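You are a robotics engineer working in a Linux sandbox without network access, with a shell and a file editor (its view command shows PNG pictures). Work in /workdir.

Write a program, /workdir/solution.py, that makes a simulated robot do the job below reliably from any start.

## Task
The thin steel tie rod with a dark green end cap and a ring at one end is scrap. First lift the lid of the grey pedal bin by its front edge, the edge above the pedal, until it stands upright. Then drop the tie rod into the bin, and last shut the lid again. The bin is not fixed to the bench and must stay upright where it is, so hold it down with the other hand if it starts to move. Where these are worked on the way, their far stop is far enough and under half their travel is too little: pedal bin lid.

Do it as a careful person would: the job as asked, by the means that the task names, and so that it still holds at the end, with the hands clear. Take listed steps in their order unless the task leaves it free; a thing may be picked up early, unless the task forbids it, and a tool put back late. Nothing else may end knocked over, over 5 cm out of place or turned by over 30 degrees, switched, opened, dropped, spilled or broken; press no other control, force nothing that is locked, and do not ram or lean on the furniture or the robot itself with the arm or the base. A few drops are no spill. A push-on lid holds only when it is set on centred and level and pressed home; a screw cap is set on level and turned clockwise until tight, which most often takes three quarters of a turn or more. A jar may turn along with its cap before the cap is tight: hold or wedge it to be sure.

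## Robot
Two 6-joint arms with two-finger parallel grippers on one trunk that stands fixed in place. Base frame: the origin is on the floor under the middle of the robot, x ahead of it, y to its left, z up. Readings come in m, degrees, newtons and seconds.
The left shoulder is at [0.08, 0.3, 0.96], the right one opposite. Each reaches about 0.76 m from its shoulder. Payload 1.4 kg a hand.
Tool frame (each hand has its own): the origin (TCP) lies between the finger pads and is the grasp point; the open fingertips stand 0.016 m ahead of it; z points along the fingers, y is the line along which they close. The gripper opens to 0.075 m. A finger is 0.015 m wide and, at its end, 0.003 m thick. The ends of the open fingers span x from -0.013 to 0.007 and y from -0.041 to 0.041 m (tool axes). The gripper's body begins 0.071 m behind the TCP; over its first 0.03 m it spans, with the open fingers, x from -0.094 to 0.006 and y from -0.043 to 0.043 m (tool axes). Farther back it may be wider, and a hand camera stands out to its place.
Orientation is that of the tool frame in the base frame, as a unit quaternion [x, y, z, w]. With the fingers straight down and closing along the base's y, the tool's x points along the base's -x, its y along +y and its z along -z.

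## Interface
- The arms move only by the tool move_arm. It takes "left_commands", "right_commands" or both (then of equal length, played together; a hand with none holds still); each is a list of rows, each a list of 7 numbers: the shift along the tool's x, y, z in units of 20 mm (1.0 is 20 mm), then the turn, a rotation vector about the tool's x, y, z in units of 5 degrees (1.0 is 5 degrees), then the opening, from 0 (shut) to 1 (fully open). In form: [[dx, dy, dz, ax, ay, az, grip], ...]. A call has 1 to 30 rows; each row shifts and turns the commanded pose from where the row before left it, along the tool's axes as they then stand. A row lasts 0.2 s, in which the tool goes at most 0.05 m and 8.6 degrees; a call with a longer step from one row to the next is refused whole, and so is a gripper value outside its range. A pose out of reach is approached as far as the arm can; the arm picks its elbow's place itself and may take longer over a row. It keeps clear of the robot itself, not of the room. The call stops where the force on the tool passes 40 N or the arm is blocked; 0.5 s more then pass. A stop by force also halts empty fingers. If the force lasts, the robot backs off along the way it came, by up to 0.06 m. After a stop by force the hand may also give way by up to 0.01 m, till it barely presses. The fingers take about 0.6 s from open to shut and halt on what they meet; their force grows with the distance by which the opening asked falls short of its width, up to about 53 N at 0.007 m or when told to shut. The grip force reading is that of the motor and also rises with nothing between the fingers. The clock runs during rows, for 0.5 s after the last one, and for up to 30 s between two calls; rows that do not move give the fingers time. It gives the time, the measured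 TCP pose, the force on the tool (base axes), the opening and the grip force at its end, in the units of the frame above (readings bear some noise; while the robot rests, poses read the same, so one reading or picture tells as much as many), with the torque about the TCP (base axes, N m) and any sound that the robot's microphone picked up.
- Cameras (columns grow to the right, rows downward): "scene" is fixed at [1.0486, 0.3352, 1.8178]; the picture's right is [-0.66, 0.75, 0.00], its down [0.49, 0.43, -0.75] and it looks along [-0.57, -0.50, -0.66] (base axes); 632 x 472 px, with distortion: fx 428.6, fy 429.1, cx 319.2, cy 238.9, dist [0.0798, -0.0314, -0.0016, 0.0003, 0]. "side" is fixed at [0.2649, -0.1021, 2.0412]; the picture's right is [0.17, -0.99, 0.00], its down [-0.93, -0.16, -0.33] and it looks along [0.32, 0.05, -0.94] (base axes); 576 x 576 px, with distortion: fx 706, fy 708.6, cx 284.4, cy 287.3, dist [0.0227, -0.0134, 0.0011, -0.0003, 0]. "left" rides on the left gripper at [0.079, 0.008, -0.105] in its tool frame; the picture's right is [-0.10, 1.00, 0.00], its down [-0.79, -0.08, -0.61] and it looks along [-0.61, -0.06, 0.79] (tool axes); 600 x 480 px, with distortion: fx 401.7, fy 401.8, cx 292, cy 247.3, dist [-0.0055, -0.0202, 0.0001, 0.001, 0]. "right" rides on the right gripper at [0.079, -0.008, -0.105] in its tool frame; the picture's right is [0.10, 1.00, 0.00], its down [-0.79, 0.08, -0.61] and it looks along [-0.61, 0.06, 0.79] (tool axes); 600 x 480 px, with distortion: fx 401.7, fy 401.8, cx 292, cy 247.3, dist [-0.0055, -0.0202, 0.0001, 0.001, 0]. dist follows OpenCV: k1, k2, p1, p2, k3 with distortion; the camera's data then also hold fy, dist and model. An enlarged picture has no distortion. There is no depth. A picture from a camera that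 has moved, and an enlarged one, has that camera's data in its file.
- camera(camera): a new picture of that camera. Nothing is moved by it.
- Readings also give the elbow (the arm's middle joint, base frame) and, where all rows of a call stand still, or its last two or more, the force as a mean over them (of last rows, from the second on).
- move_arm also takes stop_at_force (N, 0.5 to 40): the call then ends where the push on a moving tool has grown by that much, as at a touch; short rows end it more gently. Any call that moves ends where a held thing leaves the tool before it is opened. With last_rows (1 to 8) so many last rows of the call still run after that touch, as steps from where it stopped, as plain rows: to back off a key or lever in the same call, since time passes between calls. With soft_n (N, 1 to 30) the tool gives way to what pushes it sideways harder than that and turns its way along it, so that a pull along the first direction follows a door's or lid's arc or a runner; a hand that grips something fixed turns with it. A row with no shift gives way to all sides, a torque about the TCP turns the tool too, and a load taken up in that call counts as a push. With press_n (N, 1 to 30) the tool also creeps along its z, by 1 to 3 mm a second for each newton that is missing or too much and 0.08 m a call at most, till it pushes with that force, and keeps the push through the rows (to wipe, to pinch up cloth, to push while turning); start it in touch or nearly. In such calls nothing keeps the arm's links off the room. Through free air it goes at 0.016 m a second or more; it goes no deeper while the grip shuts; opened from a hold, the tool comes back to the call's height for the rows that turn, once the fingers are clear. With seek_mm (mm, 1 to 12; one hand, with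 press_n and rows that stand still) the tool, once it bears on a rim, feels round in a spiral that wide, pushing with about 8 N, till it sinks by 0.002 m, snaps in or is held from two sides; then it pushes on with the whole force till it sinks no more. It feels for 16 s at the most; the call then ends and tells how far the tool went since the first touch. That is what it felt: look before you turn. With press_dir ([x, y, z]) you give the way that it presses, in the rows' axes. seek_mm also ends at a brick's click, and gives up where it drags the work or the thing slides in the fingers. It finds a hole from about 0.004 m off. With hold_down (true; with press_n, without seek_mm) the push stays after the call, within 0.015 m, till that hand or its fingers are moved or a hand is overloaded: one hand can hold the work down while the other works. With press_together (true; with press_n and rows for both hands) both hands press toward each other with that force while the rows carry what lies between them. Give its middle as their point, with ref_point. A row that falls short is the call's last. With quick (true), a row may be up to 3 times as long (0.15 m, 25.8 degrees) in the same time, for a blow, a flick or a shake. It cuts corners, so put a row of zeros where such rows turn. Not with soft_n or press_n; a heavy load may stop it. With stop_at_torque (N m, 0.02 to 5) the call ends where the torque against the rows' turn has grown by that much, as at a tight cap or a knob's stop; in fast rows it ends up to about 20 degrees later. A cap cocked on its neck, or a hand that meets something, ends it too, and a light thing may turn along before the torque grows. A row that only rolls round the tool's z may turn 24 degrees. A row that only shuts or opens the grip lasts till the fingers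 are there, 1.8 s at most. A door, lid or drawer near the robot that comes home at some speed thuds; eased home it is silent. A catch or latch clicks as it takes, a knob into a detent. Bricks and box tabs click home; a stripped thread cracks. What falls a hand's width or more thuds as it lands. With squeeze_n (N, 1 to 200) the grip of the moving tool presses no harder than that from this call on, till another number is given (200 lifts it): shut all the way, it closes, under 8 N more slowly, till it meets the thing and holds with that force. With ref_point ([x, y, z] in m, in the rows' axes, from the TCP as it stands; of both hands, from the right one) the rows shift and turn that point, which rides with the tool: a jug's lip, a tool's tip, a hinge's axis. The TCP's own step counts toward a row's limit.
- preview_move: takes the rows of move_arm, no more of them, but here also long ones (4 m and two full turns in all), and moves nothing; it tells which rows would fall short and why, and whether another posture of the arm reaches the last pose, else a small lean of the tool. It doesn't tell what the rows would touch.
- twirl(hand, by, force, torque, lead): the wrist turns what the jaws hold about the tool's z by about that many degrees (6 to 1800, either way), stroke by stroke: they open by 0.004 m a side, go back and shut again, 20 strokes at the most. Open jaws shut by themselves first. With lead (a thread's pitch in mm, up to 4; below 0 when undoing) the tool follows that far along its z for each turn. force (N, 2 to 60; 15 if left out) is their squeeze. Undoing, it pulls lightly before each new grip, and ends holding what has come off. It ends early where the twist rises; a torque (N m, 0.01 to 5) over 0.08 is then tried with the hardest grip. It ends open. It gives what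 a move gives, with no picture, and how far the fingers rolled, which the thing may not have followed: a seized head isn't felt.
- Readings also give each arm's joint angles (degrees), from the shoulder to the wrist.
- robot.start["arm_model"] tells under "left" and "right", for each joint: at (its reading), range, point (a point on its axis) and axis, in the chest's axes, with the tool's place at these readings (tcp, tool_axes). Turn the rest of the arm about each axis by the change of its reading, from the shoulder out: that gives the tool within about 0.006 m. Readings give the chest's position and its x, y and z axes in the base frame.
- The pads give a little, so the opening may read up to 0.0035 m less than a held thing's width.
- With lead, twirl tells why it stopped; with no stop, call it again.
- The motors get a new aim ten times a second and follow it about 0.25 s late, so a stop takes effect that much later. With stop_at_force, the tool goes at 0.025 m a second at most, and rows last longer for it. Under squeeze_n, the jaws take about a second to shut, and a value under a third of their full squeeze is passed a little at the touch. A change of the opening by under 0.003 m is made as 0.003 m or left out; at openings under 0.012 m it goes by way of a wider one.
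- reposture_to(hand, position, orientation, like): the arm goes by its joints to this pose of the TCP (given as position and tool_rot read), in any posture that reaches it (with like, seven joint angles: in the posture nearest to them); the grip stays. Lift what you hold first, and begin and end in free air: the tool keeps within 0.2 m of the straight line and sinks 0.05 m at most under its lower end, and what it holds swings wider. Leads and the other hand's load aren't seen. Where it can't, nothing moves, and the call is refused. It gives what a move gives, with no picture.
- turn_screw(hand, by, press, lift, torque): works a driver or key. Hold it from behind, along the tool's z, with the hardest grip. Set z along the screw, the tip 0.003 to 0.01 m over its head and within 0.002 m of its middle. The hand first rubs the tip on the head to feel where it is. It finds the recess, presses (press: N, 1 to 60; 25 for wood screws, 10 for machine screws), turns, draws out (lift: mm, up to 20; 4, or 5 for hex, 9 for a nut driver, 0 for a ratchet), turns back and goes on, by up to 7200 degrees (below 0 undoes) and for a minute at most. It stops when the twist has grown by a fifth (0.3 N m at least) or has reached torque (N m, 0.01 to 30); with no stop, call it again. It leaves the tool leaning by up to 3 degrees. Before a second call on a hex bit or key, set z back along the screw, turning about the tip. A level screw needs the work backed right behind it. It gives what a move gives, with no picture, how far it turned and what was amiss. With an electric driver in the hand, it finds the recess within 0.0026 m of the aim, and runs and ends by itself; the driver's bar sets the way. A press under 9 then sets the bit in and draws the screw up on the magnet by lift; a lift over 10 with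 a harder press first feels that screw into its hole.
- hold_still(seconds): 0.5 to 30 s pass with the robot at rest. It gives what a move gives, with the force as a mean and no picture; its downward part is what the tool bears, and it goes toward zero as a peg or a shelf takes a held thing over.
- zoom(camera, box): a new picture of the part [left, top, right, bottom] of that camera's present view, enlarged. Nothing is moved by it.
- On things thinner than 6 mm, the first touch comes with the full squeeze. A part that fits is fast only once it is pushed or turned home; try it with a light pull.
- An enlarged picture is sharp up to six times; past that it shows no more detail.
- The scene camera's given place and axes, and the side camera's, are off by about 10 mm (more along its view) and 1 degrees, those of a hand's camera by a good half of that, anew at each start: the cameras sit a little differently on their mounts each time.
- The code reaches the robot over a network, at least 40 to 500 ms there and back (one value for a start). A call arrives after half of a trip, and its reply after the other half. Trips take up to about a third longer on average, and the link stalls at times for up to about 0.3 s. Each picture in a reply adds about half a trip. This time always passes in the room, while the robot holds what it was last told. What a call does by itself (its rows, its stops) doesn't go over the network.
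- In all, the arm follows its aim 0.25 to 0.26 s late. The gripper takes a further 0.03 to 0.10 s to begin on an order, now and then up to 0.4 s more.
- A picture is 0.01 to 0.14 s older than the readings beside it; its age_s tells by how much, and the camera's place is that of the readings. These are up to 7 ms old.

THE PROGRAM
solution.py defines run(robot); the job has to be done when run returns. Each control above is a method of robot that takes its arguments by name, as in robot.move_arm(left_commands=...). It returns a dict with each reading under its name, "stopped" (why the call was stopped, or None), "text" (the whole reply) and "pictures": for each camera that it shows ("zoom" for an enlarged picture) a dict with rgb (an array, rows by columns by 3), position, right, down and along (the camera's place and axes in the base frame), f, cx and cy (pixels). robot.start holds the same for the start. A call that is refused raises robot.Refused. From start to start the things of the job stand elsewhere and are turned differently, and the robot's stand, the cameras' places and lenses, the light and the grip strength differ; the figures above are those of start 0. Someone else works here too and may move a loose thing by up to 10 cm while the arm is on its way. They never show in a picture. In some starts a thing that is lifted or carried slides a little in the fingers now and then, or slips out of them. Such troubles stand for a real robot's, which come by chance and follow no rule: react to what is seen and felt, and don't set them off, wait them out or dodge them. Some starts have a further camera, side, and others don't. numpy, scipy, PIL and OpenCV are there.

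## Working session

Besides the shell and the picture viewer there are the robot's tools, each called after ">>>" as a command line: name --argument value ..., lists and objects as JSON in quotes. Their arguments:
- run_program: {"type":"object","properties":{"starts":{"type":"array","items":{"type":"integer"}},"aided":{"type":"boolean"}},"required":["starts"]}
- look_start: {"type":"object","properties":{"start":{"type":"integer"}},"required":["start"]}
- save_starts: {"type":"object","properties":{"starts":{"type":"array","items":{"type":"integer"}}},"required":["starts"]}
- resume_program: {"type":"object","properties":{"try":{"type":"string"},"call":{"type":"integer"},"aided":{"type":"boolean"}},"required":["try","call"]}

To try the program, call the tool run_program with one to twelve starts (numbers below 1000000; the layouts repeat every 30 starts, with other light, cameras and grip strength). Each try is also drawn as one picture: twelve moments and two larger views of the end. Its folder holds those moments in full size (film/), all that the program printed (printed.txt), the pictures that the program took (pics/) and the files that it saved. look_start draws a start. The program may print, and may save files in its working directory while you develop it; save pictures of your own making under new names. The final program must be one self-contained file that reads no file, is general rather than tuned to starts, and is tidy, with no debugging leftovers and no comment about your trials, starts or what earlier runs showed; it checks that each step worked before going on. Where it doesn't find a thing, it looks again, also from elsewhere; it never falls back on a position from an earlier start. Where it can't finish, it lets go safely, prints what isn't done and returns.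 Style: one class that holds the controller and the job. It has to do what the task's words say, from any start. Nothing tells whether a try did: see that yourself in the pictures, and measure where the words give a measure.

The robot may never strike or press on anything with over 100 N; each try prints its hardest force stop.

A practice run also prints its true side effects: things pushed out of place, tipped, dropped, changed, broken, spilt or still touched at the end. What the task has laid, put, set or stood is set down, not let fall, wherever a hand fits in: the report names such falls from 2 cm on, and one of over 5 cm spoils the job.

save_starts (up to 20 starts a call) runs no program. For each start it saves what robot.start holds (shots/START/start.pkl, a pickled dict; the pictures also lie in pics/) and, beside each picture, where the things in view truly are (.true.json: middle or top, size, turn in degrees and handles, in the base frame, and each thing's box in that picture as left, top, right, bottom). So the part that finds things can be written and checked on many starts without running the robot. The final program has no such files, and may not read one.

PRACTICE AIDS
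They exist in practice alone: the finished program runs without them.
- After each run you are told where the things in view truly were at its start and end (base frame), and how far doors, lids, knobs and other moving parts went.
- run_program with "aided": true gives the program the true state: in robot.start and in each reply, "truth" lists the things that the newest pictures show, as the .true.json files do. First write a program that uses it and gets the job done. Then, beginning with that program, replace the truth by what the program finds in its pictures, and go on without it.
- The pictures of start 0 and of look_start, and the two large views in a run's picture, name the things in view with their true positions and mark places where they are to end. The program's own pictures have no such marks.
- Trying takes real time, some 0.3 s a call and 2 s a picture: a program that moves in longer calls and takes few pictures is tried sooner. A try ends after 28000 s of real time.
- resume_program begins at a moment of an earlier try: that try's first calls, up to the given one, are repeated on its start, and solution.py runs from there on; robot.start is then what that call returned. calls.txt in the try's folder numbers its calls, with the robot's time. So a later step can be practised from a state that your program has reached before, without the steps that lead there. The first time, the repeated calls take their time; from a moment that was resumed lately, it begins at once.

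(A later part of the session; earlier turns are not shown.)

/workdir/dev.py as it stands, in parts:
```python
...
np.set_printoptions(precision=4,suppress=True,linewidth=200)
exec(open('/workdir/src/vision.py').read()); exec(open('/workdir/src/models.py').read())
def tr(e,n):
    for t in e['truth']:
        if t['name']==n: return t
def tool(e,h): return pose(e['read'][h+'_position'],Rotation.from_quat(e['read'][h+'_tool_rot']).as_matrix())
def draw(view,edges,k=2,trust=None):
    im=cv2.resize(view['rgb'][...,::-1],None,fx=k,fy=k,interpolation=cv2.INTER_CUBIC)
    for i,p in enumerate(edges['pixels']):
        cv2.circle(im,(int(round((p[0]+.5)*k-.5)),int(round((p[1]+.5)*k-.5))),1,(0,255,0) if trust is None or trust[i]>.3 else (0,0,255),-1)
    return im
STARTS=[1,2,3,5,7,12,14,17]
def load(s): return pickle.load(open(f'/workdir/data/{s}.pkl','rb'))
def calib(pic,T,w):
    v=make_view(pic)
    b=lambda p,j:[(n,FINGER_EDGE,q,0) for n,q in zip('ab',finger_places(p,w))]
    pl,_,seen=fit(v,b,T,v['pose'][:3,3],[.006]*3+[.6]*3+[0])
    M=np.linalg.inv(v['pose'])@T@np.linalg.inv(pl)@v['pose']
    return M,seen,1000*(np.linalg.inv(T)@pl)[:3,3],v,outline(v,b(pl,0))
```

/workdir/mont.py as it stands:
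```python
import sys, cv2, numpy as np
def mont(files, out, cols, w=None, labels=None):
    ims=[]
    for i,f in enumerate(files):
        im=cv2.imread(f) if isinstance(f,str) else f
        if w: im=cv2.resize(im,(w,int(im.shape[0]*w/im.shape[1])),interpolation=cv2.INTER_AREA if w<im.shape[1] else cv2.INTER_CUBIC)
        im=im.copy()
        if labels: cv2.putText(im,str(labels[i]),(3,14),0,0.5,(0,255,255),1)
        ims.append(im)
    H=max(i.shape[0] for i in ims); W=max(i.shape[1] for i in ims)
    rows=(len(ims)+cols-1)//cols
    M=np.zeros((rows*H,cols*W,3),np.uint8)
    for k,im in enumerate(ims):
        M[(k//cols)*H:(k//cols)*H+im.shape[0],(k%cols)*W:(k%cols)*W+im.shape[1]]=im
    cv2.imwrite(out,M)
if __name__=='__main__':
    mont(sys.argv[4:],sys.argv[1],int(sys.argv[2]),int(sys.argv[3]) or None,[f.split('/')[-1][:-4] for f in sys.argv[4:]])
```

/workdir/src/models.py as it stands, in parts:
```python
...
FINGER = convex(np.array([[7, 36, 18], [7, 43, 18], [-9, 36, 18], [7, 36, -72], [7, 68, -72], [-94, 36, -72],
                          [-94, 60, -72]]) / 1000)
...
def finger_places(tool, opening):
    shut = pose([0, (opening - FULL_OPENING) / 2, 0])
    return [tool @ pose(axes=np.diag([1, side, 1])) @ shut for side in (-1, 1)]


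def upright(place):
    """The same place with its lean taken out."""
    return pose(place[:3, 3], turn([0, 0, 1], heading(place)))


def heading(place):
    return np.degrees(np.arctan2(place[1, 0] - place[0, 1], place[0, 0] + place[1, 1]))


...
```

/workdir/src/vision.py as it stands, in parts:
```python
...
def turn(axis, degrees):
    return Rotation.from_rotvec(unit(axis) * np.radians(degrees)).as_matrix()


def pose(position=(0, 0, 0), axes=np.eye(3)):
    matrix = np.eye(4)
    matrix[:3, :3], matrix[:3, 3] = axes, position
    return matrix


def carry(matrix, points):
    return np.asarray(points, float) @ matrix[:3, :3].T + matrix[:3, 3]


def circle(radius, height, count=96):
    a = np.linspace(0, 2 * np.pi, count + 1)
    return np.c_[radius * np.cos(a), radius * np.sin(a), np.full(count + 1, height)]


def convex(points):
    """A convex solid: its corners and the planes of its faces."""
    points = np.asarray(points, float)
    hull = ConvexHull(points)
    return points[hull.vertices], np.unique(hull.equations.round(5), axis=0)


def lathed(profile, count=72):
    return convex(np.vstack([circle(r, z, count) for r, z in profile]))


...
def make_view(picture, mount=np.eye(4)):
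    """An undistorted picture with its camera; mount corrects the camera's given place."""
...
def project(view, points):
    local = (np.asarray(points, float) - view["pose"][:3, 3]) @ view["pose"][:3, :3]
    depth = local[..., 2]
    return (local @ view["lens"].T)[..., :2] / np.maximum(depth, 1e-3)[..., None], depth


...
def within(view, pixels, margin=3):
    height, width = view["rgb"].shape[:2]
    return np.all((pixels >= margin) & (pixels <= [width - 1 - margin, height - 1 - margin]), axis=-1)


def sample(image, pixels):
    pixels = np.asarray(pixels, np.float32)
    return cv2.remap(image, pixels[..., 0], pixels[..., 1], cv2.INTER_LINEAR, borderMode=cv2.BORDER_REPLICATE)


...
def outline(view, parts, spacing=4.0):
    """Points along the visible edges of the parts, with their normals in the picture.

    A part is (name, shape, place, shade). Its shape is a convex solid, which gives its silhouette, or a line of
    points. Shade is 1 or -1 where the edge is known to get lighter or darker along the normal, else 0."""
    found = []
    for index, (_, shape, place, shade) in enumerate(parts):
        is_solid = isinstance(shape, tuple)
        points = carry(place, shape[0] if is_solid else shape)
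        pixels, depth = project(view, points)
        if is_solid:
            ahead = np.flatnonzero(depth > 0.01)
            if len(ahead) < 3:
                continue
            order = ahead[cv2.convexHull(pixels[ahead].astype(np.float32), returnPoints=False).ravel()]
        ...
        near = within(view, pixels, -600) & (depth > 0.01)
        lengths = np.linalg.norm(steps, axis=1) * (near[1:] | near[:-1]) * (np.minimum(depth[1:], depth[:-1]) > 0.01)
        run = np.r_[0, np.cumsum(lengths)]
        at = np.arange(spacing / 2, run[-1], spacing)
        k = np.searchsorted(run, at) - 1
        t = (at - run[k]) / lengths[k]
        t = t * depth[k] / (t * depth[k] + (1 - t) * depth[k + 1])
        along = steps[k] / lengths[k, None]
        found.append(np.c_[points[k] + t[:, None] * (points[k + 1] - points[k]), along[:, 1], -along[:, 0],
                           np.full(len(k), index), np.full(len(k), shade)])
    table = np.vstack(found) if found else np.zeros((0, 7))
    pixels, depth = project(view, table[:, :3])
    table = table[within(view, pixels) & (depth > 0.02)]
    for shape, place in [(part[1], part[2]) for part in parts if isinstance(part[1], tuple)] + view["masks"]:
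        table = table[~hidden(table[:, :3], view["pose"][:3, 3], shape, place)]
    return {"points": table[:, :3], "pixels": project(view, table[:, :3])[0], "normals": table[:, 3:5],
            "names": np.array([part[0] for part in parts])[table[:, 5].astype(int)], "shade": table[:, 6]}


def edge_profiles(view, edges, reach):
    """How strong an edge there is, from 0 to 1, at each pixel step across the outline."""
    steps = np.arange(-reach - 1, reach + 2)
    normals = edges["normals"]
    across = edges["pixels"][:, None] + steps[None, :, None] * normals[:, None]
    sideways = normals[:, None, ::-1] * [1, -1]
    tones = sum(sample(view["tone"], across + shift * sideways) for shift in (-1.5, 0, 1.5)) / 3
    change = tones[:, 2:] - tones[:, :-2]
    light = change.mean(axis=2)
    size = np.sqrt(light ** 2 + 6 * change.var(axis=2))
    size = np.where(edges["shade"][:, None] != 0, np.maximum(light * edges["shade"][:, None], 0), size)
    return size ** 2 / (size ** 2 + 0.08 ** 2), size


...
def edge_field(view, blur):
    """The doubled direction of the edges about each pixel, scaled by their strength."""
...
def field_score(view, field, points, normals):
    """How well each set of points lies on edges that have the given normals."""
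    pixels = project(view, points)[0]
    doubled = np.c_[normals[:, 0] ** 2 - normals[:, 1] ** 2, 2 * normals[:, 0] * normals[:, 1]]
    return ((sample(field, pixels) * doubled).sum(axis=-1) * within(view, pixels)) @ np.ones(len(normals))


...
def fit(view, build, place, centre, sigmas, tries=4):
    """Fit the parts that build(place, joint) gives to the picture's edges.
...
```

View /workdir/start0/pics/000_scene.png

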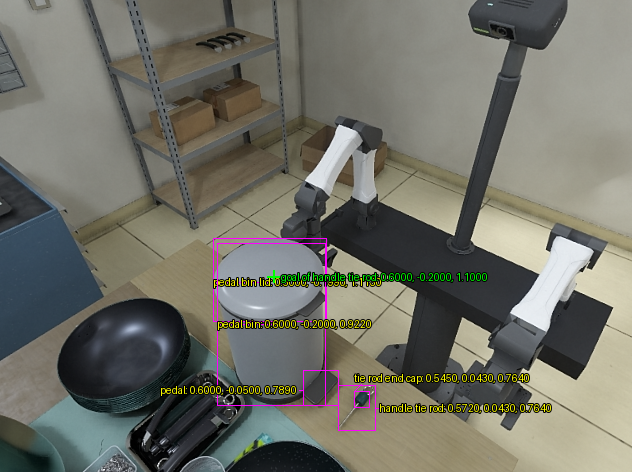

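View /workdir/start0/pics/000_side.png

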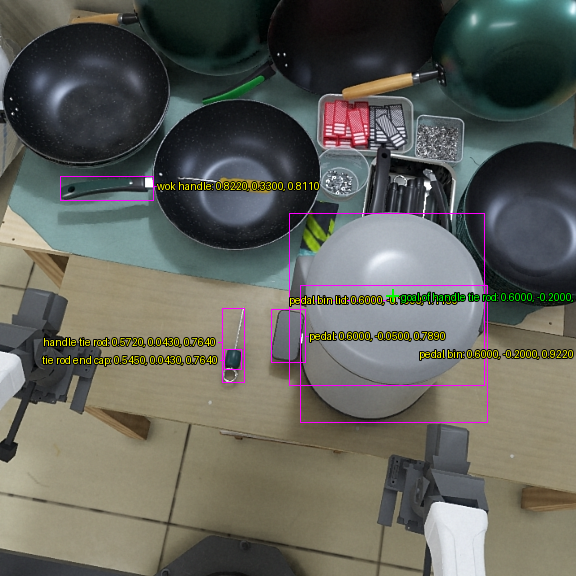

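```bash
cd /workdir && cat > t10.py <<'E'
from dev import *
ims=[];lab=[]
for s in STARTS:
    D=load(s)
    for k in ('rod_scene','rod_side','rodfar','rodnear'):
        ims.append(cv2.resize(D[k]['pic']['rgb'][...,::-1],(400,320),interpolation=cv2.INTER_AREA)); lab.append(f'{s} {k}')
    print(s,[D[k]['pic']['rgb'].shape for k in ('rod_scene','rod_side')], D['rod_scene']['pic']['f'],D['rod_side']['pic']['f'])
mont(ims[:16],'pics/m1.png',4,None,lab[:16]); mont(ims[16:],'pics/m2.png',4,None,lab[16:])
print(json.dumps(D['rodfar']['truth']))
E
python3 t10.py
```

```text
1 [(472, 632, 3), (576, 576, 3)] 2259.6 2795.4
2 [(472, 632, 3), (576, 576, 3)] 2306.5 2667.0
3 [(472, 632, 3), (576, 576, 3)] 2199.3 2900.0
5 [(472, 632, 3), (576, 576, 3)] 2957.6 2753.0
7 [(472, 632, 3), (576, 576, 3)] 2074.7 2779.2
12 [(472, 632, 3), (576, 576, 3)] 1930.9 2909.3
14 [(472, 632, 3), (576, 576, 3)] 2057.2 2856.4
17 [(472, 632, 3), (576, 576, 3)] 1891.8 2744.2
[{"name": "pedal bin lid", "centre": [0.6, -0.291, 1.225], "handles": [[0.6, -0.281, 1.361]], "moves": "turns", "axis": [1.0, 0.0, 0.0], "pivot": [0.6, -0.275, 1.099], "now": 90.8, "shut_open": [0.0, 94.0]}, {"name": "handle tie rod", "centre": [0.572, 0.093, 0.764], "size": [0.031, 0.006, 0.146], "yaw": -90.0, "tilt": 89, "foot_top_z": [0.757, 0.77]}, {"name": "pedal bin", "centre": [0.6, -0.15, 0.922], "size": [0.25, 0.25, 0.345], "yaw": -180.0, "tilt": 0, "foot_top_z": [0.75, 1.095]}, {"name": "tie rod end cap", "centre": [0.545, 0.093, 0.764], "moves": "slides", "axis": [1.0, 0.0, -0.02], "now": 0.0002, "shut_open": [0.0, 0.08]}, {"name": "pedal", "centre": [0.6, 0.0, 0.789], "handles": [[0.6, 0.003, 0.794]], "moves": "turns", "axis": [-1.0, 0.0, 0.0], "pivot": [0.6, -0.245, 0.786], "now": -0.0, "shut_open": [0.0, 6.0]}, {"name":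 "patterned rag", "centre": [0.831, -0.022, 0.752], "corners": [[0.895, 0.001, 0.755], [0.767, 0.009, 0.751], [0.768, -0.046, 0.751], [0.895, -0.053, 0.751]], "top_z": 0.755, "own_corners": [[0.763, -0.036, 0.755], [0.77, 0.0, 0.753], [0.894, -0.009, 0.753], [0.888, -0.045, 0.755]], "lies_open": 0.41}, {"name": "eye bolt", "centre": [0.78, -0.155, 0.791], "size": [0.031, 0.006, 0.043], "yaw": -90.0, "tilt": 90, "foot_top_z": [0.788, 0.794]}, {"name": "eye bolt", "centre": [0.801, -0.138, 0.77], "size": [0.031, 0.006, 0.043], "yaw": -90.0, "tilt": 90, "foot_top_z": [0.767, 0.773]}, {"name": "speckled wok", "centre": [0.887, 0.148, 0.794], "size": [0.318, 0.318, 0.088], "yaw": -74.0, "tilt": 0, "foot_top_z": [0.75, 0.838]}, {"name": "eye bolt", "centre": [0.788, -0.188, 0.796], "size": [0.031, 0.006, 0.043], "yaw": -90.0, "tilt": 90, "foot_top_z": [0.793, 0.799]}, {"name": "screwdriver", "centre": [0.892, 0.178, 0.773], "size": [0.022, 0.022, 0.188], "yaw": 6.0, "tilt": 96, "foot_top_z": [0.752, 0.794], "handles": [[0.897, 0.127, 0.768]]}, {"name": "wok handle", "centre": [0.822, 0.38, 0.811], "size": [0.189, 0.047, 0.061], "yaw": -74.0, "tilt": 12, "foot_top_z": [0.761, 0.861], "handles": [[0.82, 0.389, 0.826]]}, {"name": "thin round grip", "centre": [0.865, -0.155, 0.791], "size": [0.022, 0.022, 0.148], "yaw": -90.0, "tilt": 90, "foot_top_z": [0.779, 0.802]}, {"name": "nut", "centre": [0.917, -0.025, 0.757], "size": [0.008, 0.007, 0.003], "yaw": -60.0, "tilt": 30, "foot_top_z": [0.754, 0.761]}, {"name": "nut", "centre": [0.917, -0.036, 0.758], "size": [0.008, 0.007, 0.003], "yaw": -76.0, "tilt": 61, "foot_top_z": [0.754, 0.762]}, {"name": "screw", "centre": [0.922, -0.031, 0.762], "size": [0.008, 0.008, 0.015], "yaw": -91.0, "tilt": 72, "foot_top_z": [0.756, 0.768]}]
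```

View /workdir/pics/m1.png

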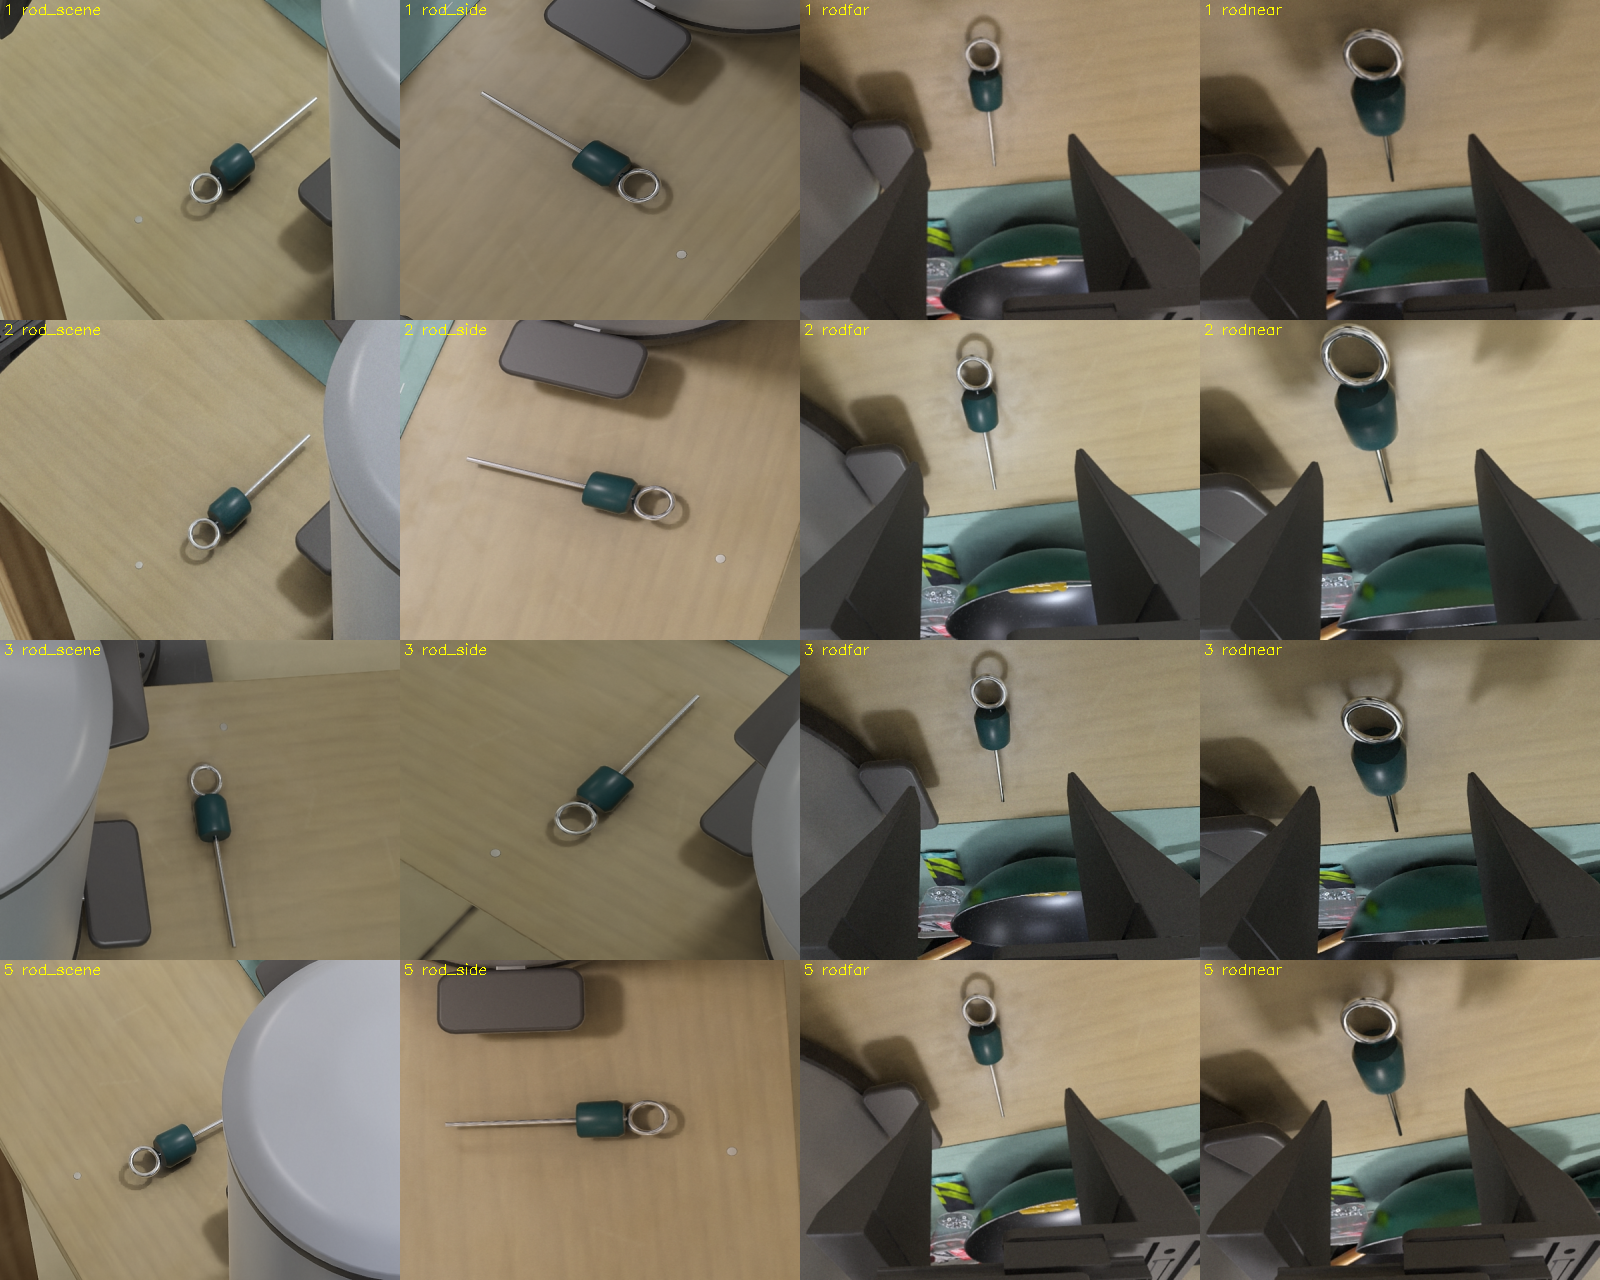

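View /workdir/pics/m2.png

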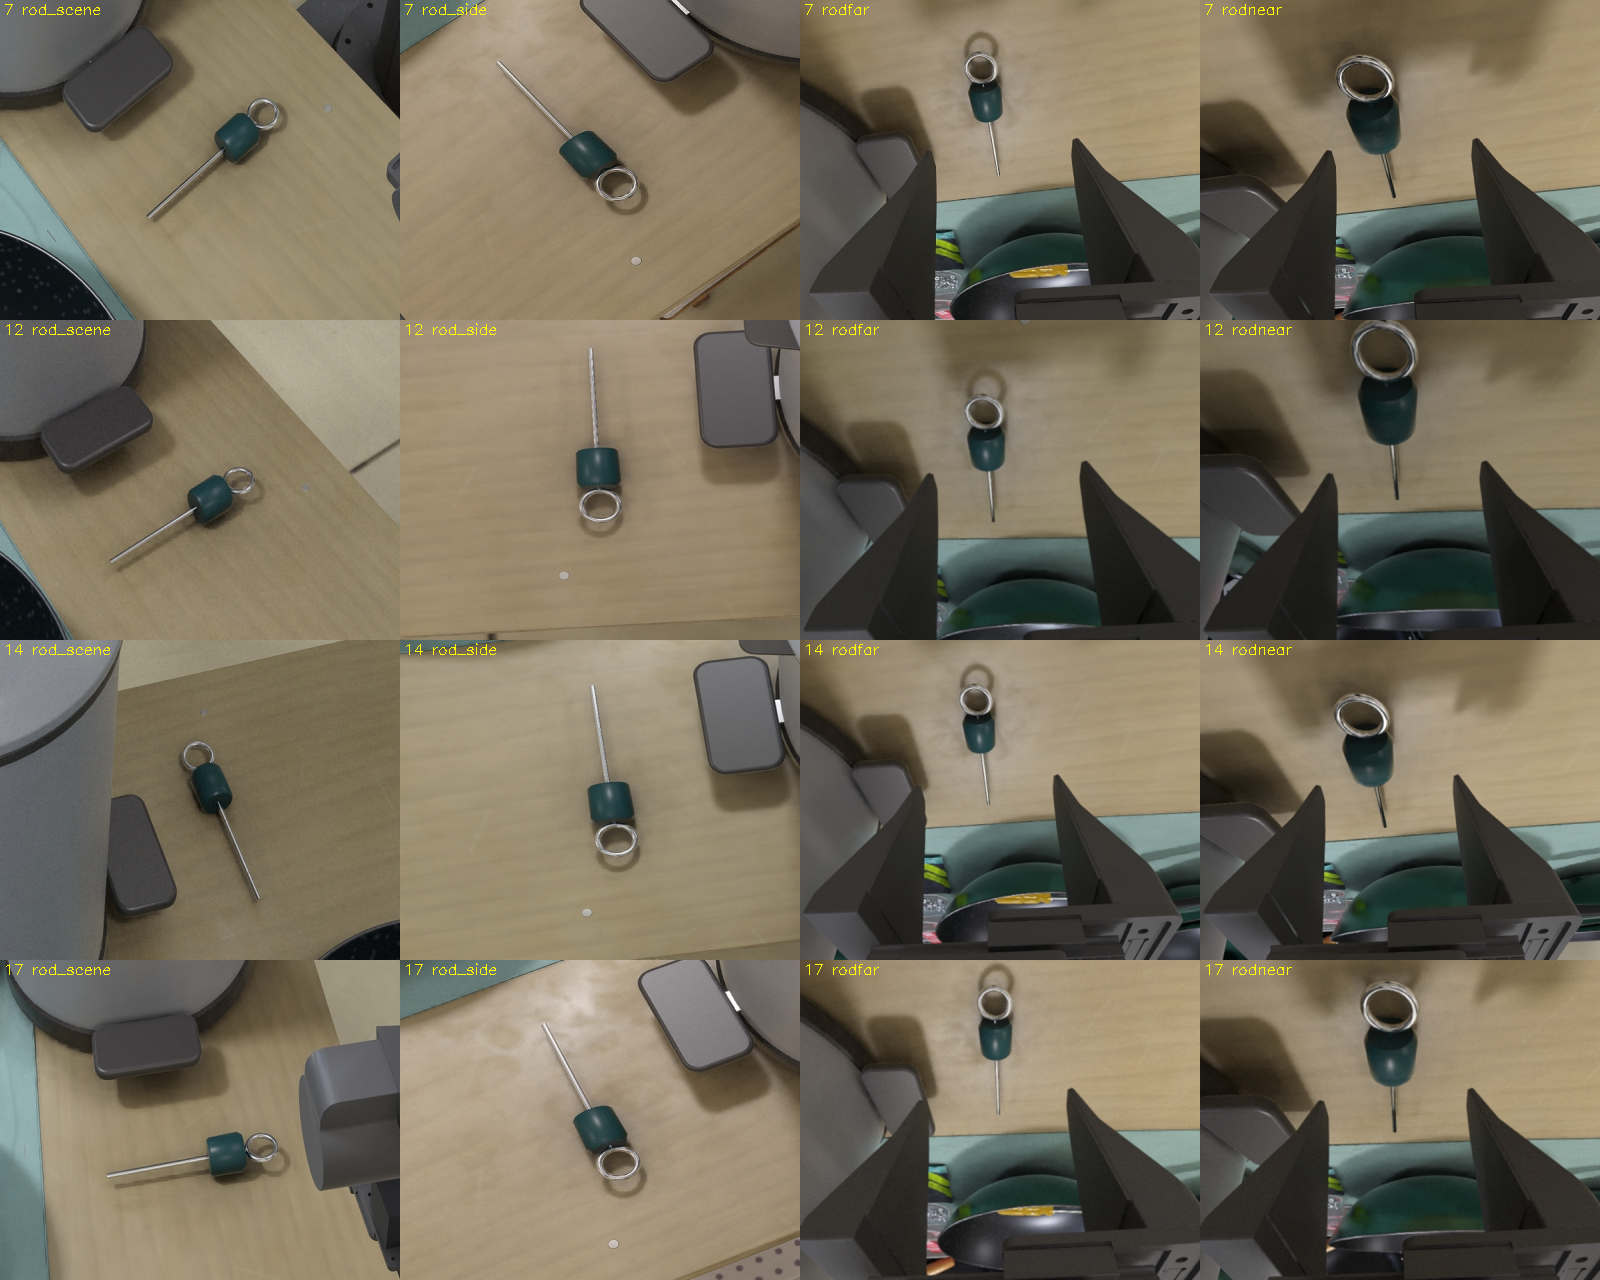

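```bash
cd /workdir && cp -r src src_old && python3 - <<'E'
import re
v=open('src/vision.py').read()
v=v.replace('''    A part is (name, shape, place, shade). Its shape is a convex solid, which gives its silhouette, or a line of
    points. Shade is 1 or -1 where the edge is known to get lighter or darker along the normal, else 0."""''','''    A part is (name, shape, place). Its shape is a convex solid, which gives its silhouette, or a line of points."""''')
v=v.replace("for index, (_, shape, place, shade) in","for index, (_, shape, place) in")
v=v.replace('''        found.append(np.c_[points[k] + t[:, None] * (points[k + 1] - points[k]), along[:, 1], -along[:, 0],
                           np.full(len(k), index), np.full(len(k), shade)])''','''        found.append(np.c_[points[k] + t[:, None] * (points[k + 1] - points[k]), along[:, 1], -along[:, 0],
                           np.full(len(k), index)])''')
v=v.replace("np.zeros((0, 7))","np.zeros((0, 6))").replace(''', "shade": table[:, 6]}''','}')
v=v.replace('''    light = change.mean(axis=2)
    size = np.sqrt(light ** 2 + 6 * change.var(axis=2))
    size = np.where(edges["shade"][:, None] != 0, np.maximum(light * edges["shade"][:, None], 0), size)
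''','''    size = np.sqrt(change.mean(axis=2) ** 2 + 6 * change.var(axis=2))
''')
open('src/vision.py','w').write(v)
m=open('src/models.py').read()
m=re.sub(r', (place|lid), 0\)',r', \1)',m).replace('heading(place)))','heading(place)))')
open('src/models.py','w').write(m)
d=open('dev.py').read().replace("FINGER_EDGE,q,0)","FINGER_EDGE,q)")
open('dev.py','w').write(d)
E
grep -n "bin_parts" src/models.py
cat >> src/models.py <<'E'


# The tie rod, in a frame at the middle of its cap, with x toward its tip. The cap slides along it.
CAP_RADIUS, CAP_TRAVEL = 0.014, 80
CAP = convex(lathed([(0.0105, -0.017), (0.0132, -0.0145), (0.014, -0.008), (0.014, 0.008), (0.0132, 0.0145),
                     (0.0105, 0.017)], 24)[0][:, ::-1])
SHAFT = convex(lathed([(0.002, -0.016), (0.002, 0.1)], 12)[0][:, ::-1])
RING, EYE = (circle(radius, 0, 32) - [0.0305, 0, 0] for radius in (0.0155, 0.0105))


def rod_parts(place, slide):
    """The rod with its cap slid so many millimetres away from the ring."""
    steel = place @ pose([-slide / 1000, 0, 0])
    return [("cap", CAP, place), ("shaft", SHAFT, steel), ("ring", RING, steel), ("eye", EYE, steel)]


def cap_spots(view, bench):
    """Points on the bench where a dark green spot of the cap's size shows, the clearest first."""
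    grid = np.stack(np.meshgrid(np.arange(0.15, 1, 0.002), np.arange(-0.8, 0.8, 0.002), [bench + CAP_RADIUS]), -1)[:, :, 0]
    pixels, depth = project(view, grid)
    red, green, _ = sample(view["rgb"], pixels).astype(np.float32).transpose(2, 0, 1)
    likeness = np.clip(((green - red) / (green + red + 20) - 0.12) / 0.16, 0, 1)
    likeness *= within(view, pixels) & (depth > 0.02)
    contrast = cv2.GaussianBlur(likeness, (0, 0), 4) - 1.5 * cv2.GaussianBlur(likeness, (0, 0), 16)
    peaks = (contrast > 0.2) & (contrast == cv2.dilate(contrast, np.ones((21, 21), np.uint8)))
    return grid[peaks][np.argsort(-contrast[peaks])]


def fit_rod(view, spot):
    """The rod whose cap shows at about that spot in a close picture: its place, its cap's slide, what was seen."""
    pixels_per_mm = view["lens"][0, 0] / project(view, spot)[1] / 1000
    field = edge_field(view, 2 * pixels_per_mm)
    guesses = []
    for angle in range(0, 360, 5):
        place = pose(spot, turn([0, 0, 1], angle))
        for slide in range(0, CAP_TRAVEL + 1, 16):
            edges = outline(view, rod_parts(place, slide), 4 * pixels_per_mm)
            if len(edges["points"]):
                guesses.append((field_score(view, field, edges["points"][None], edges["normals"])[0], place, slide))
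    _, place, slide = max(guesses, key=lambda guess: guess[0])
    place, change, seen = fit(view, lambda place, more: rod_parts(place, slide + more), place, spot,
                              [0.008, 0.008, 0.015, 3, 3, 4, 5])
    return place, slide + change, seen
E
cat > t11.py <<'E'
from dev import *
import time
ims=[];lab=[]
for s in STARTS:
    D=load(s)
    for k in ('rod_scene','rod_side','rodfar','rodnear'):
        e=D[k]; cap=np.array(tr(D['rodfar'],'tie rod end cap')['centre'])
        if k.startswith('rod_'): v=make_view(e['pic'])
        else:
            T=tool(e,'left'); M=calib(e['pic'],T,e['read']['left_grip_width'])[0]
            v=make_view(e['pic'],M); v['masks']=[(FINGER,p) for p in finger_places(T,.075)]
        t=time.time(); sp=cap_spots(v,.75)
        pl,sl,seen=fit_rod(v,sp[0])
        print(s,k,len(sp),np.round(1000*(sp[0]-cap)),np.round(1000*(pl[:3,3]-cap)),np.round(Rotation.from_matrix(pl[:3,:3]).as_rotvec(degrees=True),1),round(sl,1),{a:round(b,2) for a,b in sorted(seen.items())},round(time.time()-t,1))
        im=draw(v,outline(v,rod_parts(pl,sl)),2); c=(project(v,carry(pl,[.02,0,0]))[0]*2).astype(int)
        im=cv2.copyMakeBorder(im,250,250,250,250,0); ims.append(im[c[1]:c[1]+500,c[0]:c[0]+500]); lab.append(f'{s} {k}')
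mont(ims[:12],'pics/m1.png',4,None,lab[:12])
E
python3 t11.py
```

```text
29:def bin_parts(place, angle, round_only=False):
59:            edges = outline(view, bin_parts(pose([x, y, USUAL_BENCH]), 0, True), 8)
65:        place, _, seen = fit(view, lambda place, _: bin_parts(place, 0, True), pose(foot), foot + [0, 0, 0.2],
79:        edges = outline(view, [part for part in bin_parts(turned, 0) if isinstance(part[1], tuple)], 3)
1 rod_scene 1 [ 17. -23.   0.] [ 15. -22.  -0.] [-0.   0.5 -1.2] -1.1 {'all': 0.6, np.str_('cap'): 0.65, np.str_('eye'): 0.78, np.str_('ring'): 0.4, np.str_('shaft'): 0.59} 0.5
1 rod_side 1 [-1. -5.  0.] [-1. -1. -4.] [0.  0.4 0.9] -1.5 {'all': 0.6, np.str_('cap'): 0.78, np.str_('eye'): 0.87, np.str_('ring'): 0.14, np.str_('shaft'): 0.61} 0.6
1 rodfar 3 [419. -83.   0.] [419. -84.   0.] [ -1.   -0.6 -84.3] 80.1 {'all': 0.58, np.str_('cap'): 0.38, np.str_('eye'): 0.85, np.str_('ring'): 0.55, np.str_('shaft'): 0.64} 0.5Traceback (most recent call last):
  File "/workdir/t11.py", line 13, in <module>
    pl,sl,seen=fit_rod(v,sp[0])
                         ~~^^^
IndexError: index 0 is out of bounds for axis 0 with size 0
```

View /workdir/pics/m1.png

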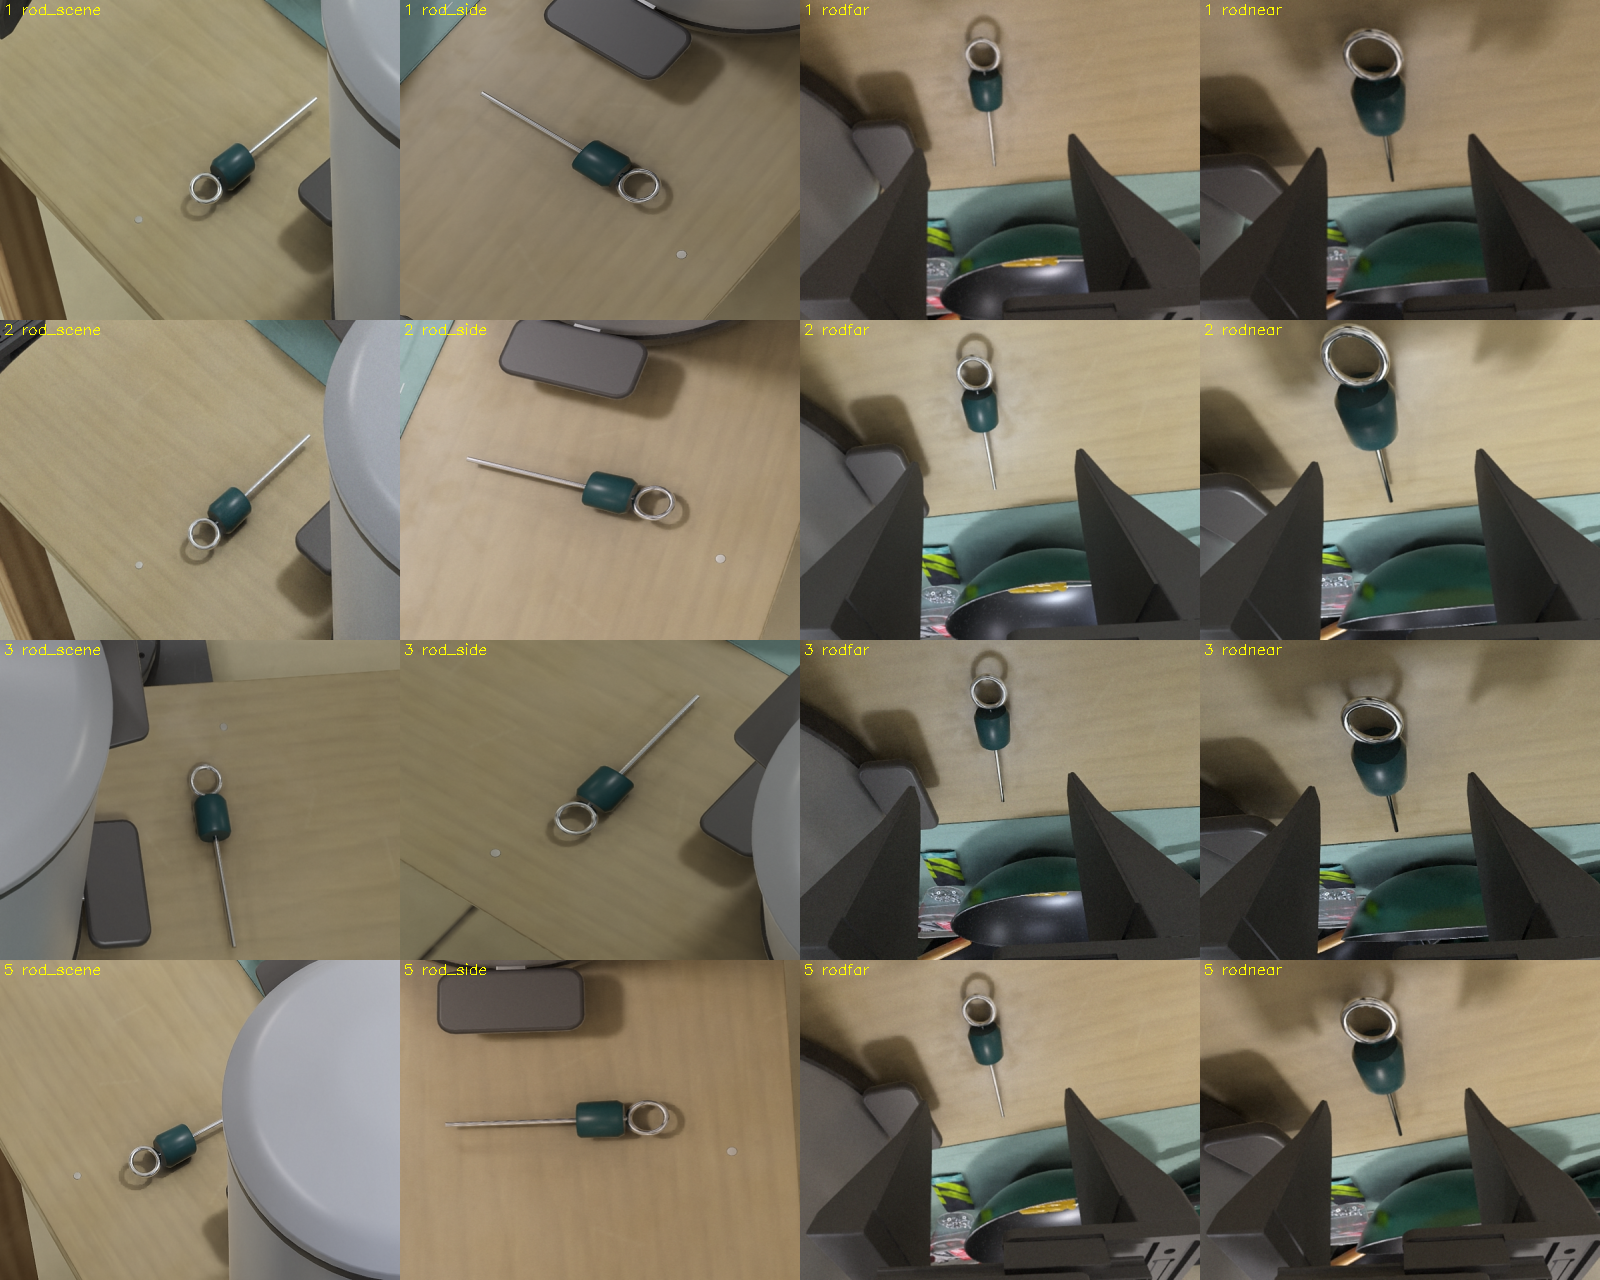

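```bash
cd /workdir && cat > t12.py <<'E'
from dev import *
ims=[];lab=[]
def lk(rgb):
    r,g,b=cv2.GaussianBlur(rgb.astype(np.float32),(0,0),.7).transpose(2,0,1)
    return (g-r)/(g+r+20)
for s in (1,3,14):
    D=load(s); S=pickle.load(open(f'shots/{s}/start.pkl','rb'))
    for rgb in (S['pictures']['scene']['rgb'],D['rodfar']['pic']['rgb'],D['rodnear']['pic']['rgb']):
        ims.append(cv2.applyColorMap(np.clip(lk(rgb)*500,0,255).astype(np.uint8),cv2.COLORMAP_JET))
mont(ims,'pics/m1.png',3,500)
for s in range(20):
    S=pickle.load(open(f'shots/{s}/start.pkl','rb'))
    out=[]
    for c in('scene','side'):
        import glob
        T=json.load(open(glob.glob(f'shots/{s}/pics/*{c}.true.json')[0]))
        T=T if isinstance(T,list) else T.get('things',T)
        t=[t for t in T if t['name']=='handle tie rod']
        if not t: out.append(None); continue
        b=[v for k,v in t[0].items() if 'box' in k][0]; b=np.array(b).astype(int)
        L=lk(S['pictures'][c]['rgb'])[b[1]:b[3],b[0]:b[2]]; rgb=S['pictures'][c]['rgb'][b[1]:b[3],b[0]:b[2]]
        i=np.unravel_index(L.argmax(),L.shape)
        out.append((round(float(L.max()),2),int((L>.2).sum()),rgb[i].tolist()))
    print(s,out)
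E
python3 t12.py
```

```text
0 [(0.27, 53, [29, 59, 63]), (0.27, 75, [29, 58, 61])]
1 [(0.18, 0, [34, 55, 55]), (0.24, 30, [28, 53, 56])]
2 [(0.19, 0, [40, 68, 72]), (0.22, 12, [44, 74, 77])]
3 [(0.24, 28, [25, 48, 50]), (0.25, 60, [28, 54, 54])]
4 [(0.24, 17, [34, 65, 69]), (0.23, 23, [42, 74, 81])]
5 [(0.19, 0, [39, 63, 67]), (0.22, 15, [28, 51, 49])]
6 [(0.18, 0, [55, 83, 86]), (0.25, 49, [36, 69, 70])]
7 [(0.24, 32, [36, 67, 70]), (0.22, 9, [31, 55, 54])]
8 [(0.25, 29, [21, 42, 46]), (0.24, 28, [31, 58, 60])]
9 [(0.14, 0, [32, 47, 46]), (0.24, 54, [26, 50, 48])]
10 [(0.19, 0, [36, 58, 58]), (0.23, 24, [34, 61, 61])]
11 [(0.25, 20, [19, 40, 43]), (0.23, 20, [32, 59, 64])]
12 [(0.21, 10, [34, 59, 61]), (0.23, 26, [30, 55, 58])]
13 [(0.24, 26, [33, 61, 64]), (0.25, 96, [26, 52, 54])]
14 [(0.28, 35, [13, 35, 37]), (0.23, 29, [40, 71, 73])]
15 [(0.16, 0, [40, 61, 63]), (0.22, 16, [33, 59, 61])]
16 [(0.24, 20, [35, 66, 70]), (0.26, 111, [34, 65, 73])]
17 [(0.23, 13, [37, 68, 71]), (0.22, 7, [32, 56, 57])]
18 [(0.18, 0, [41, 65, 67]), (0.22, 8, [36, 62, 64])]
19 [(0.19, 0, [39, 63, 62]), (0.19, 0, [44, 72, 75])]
```

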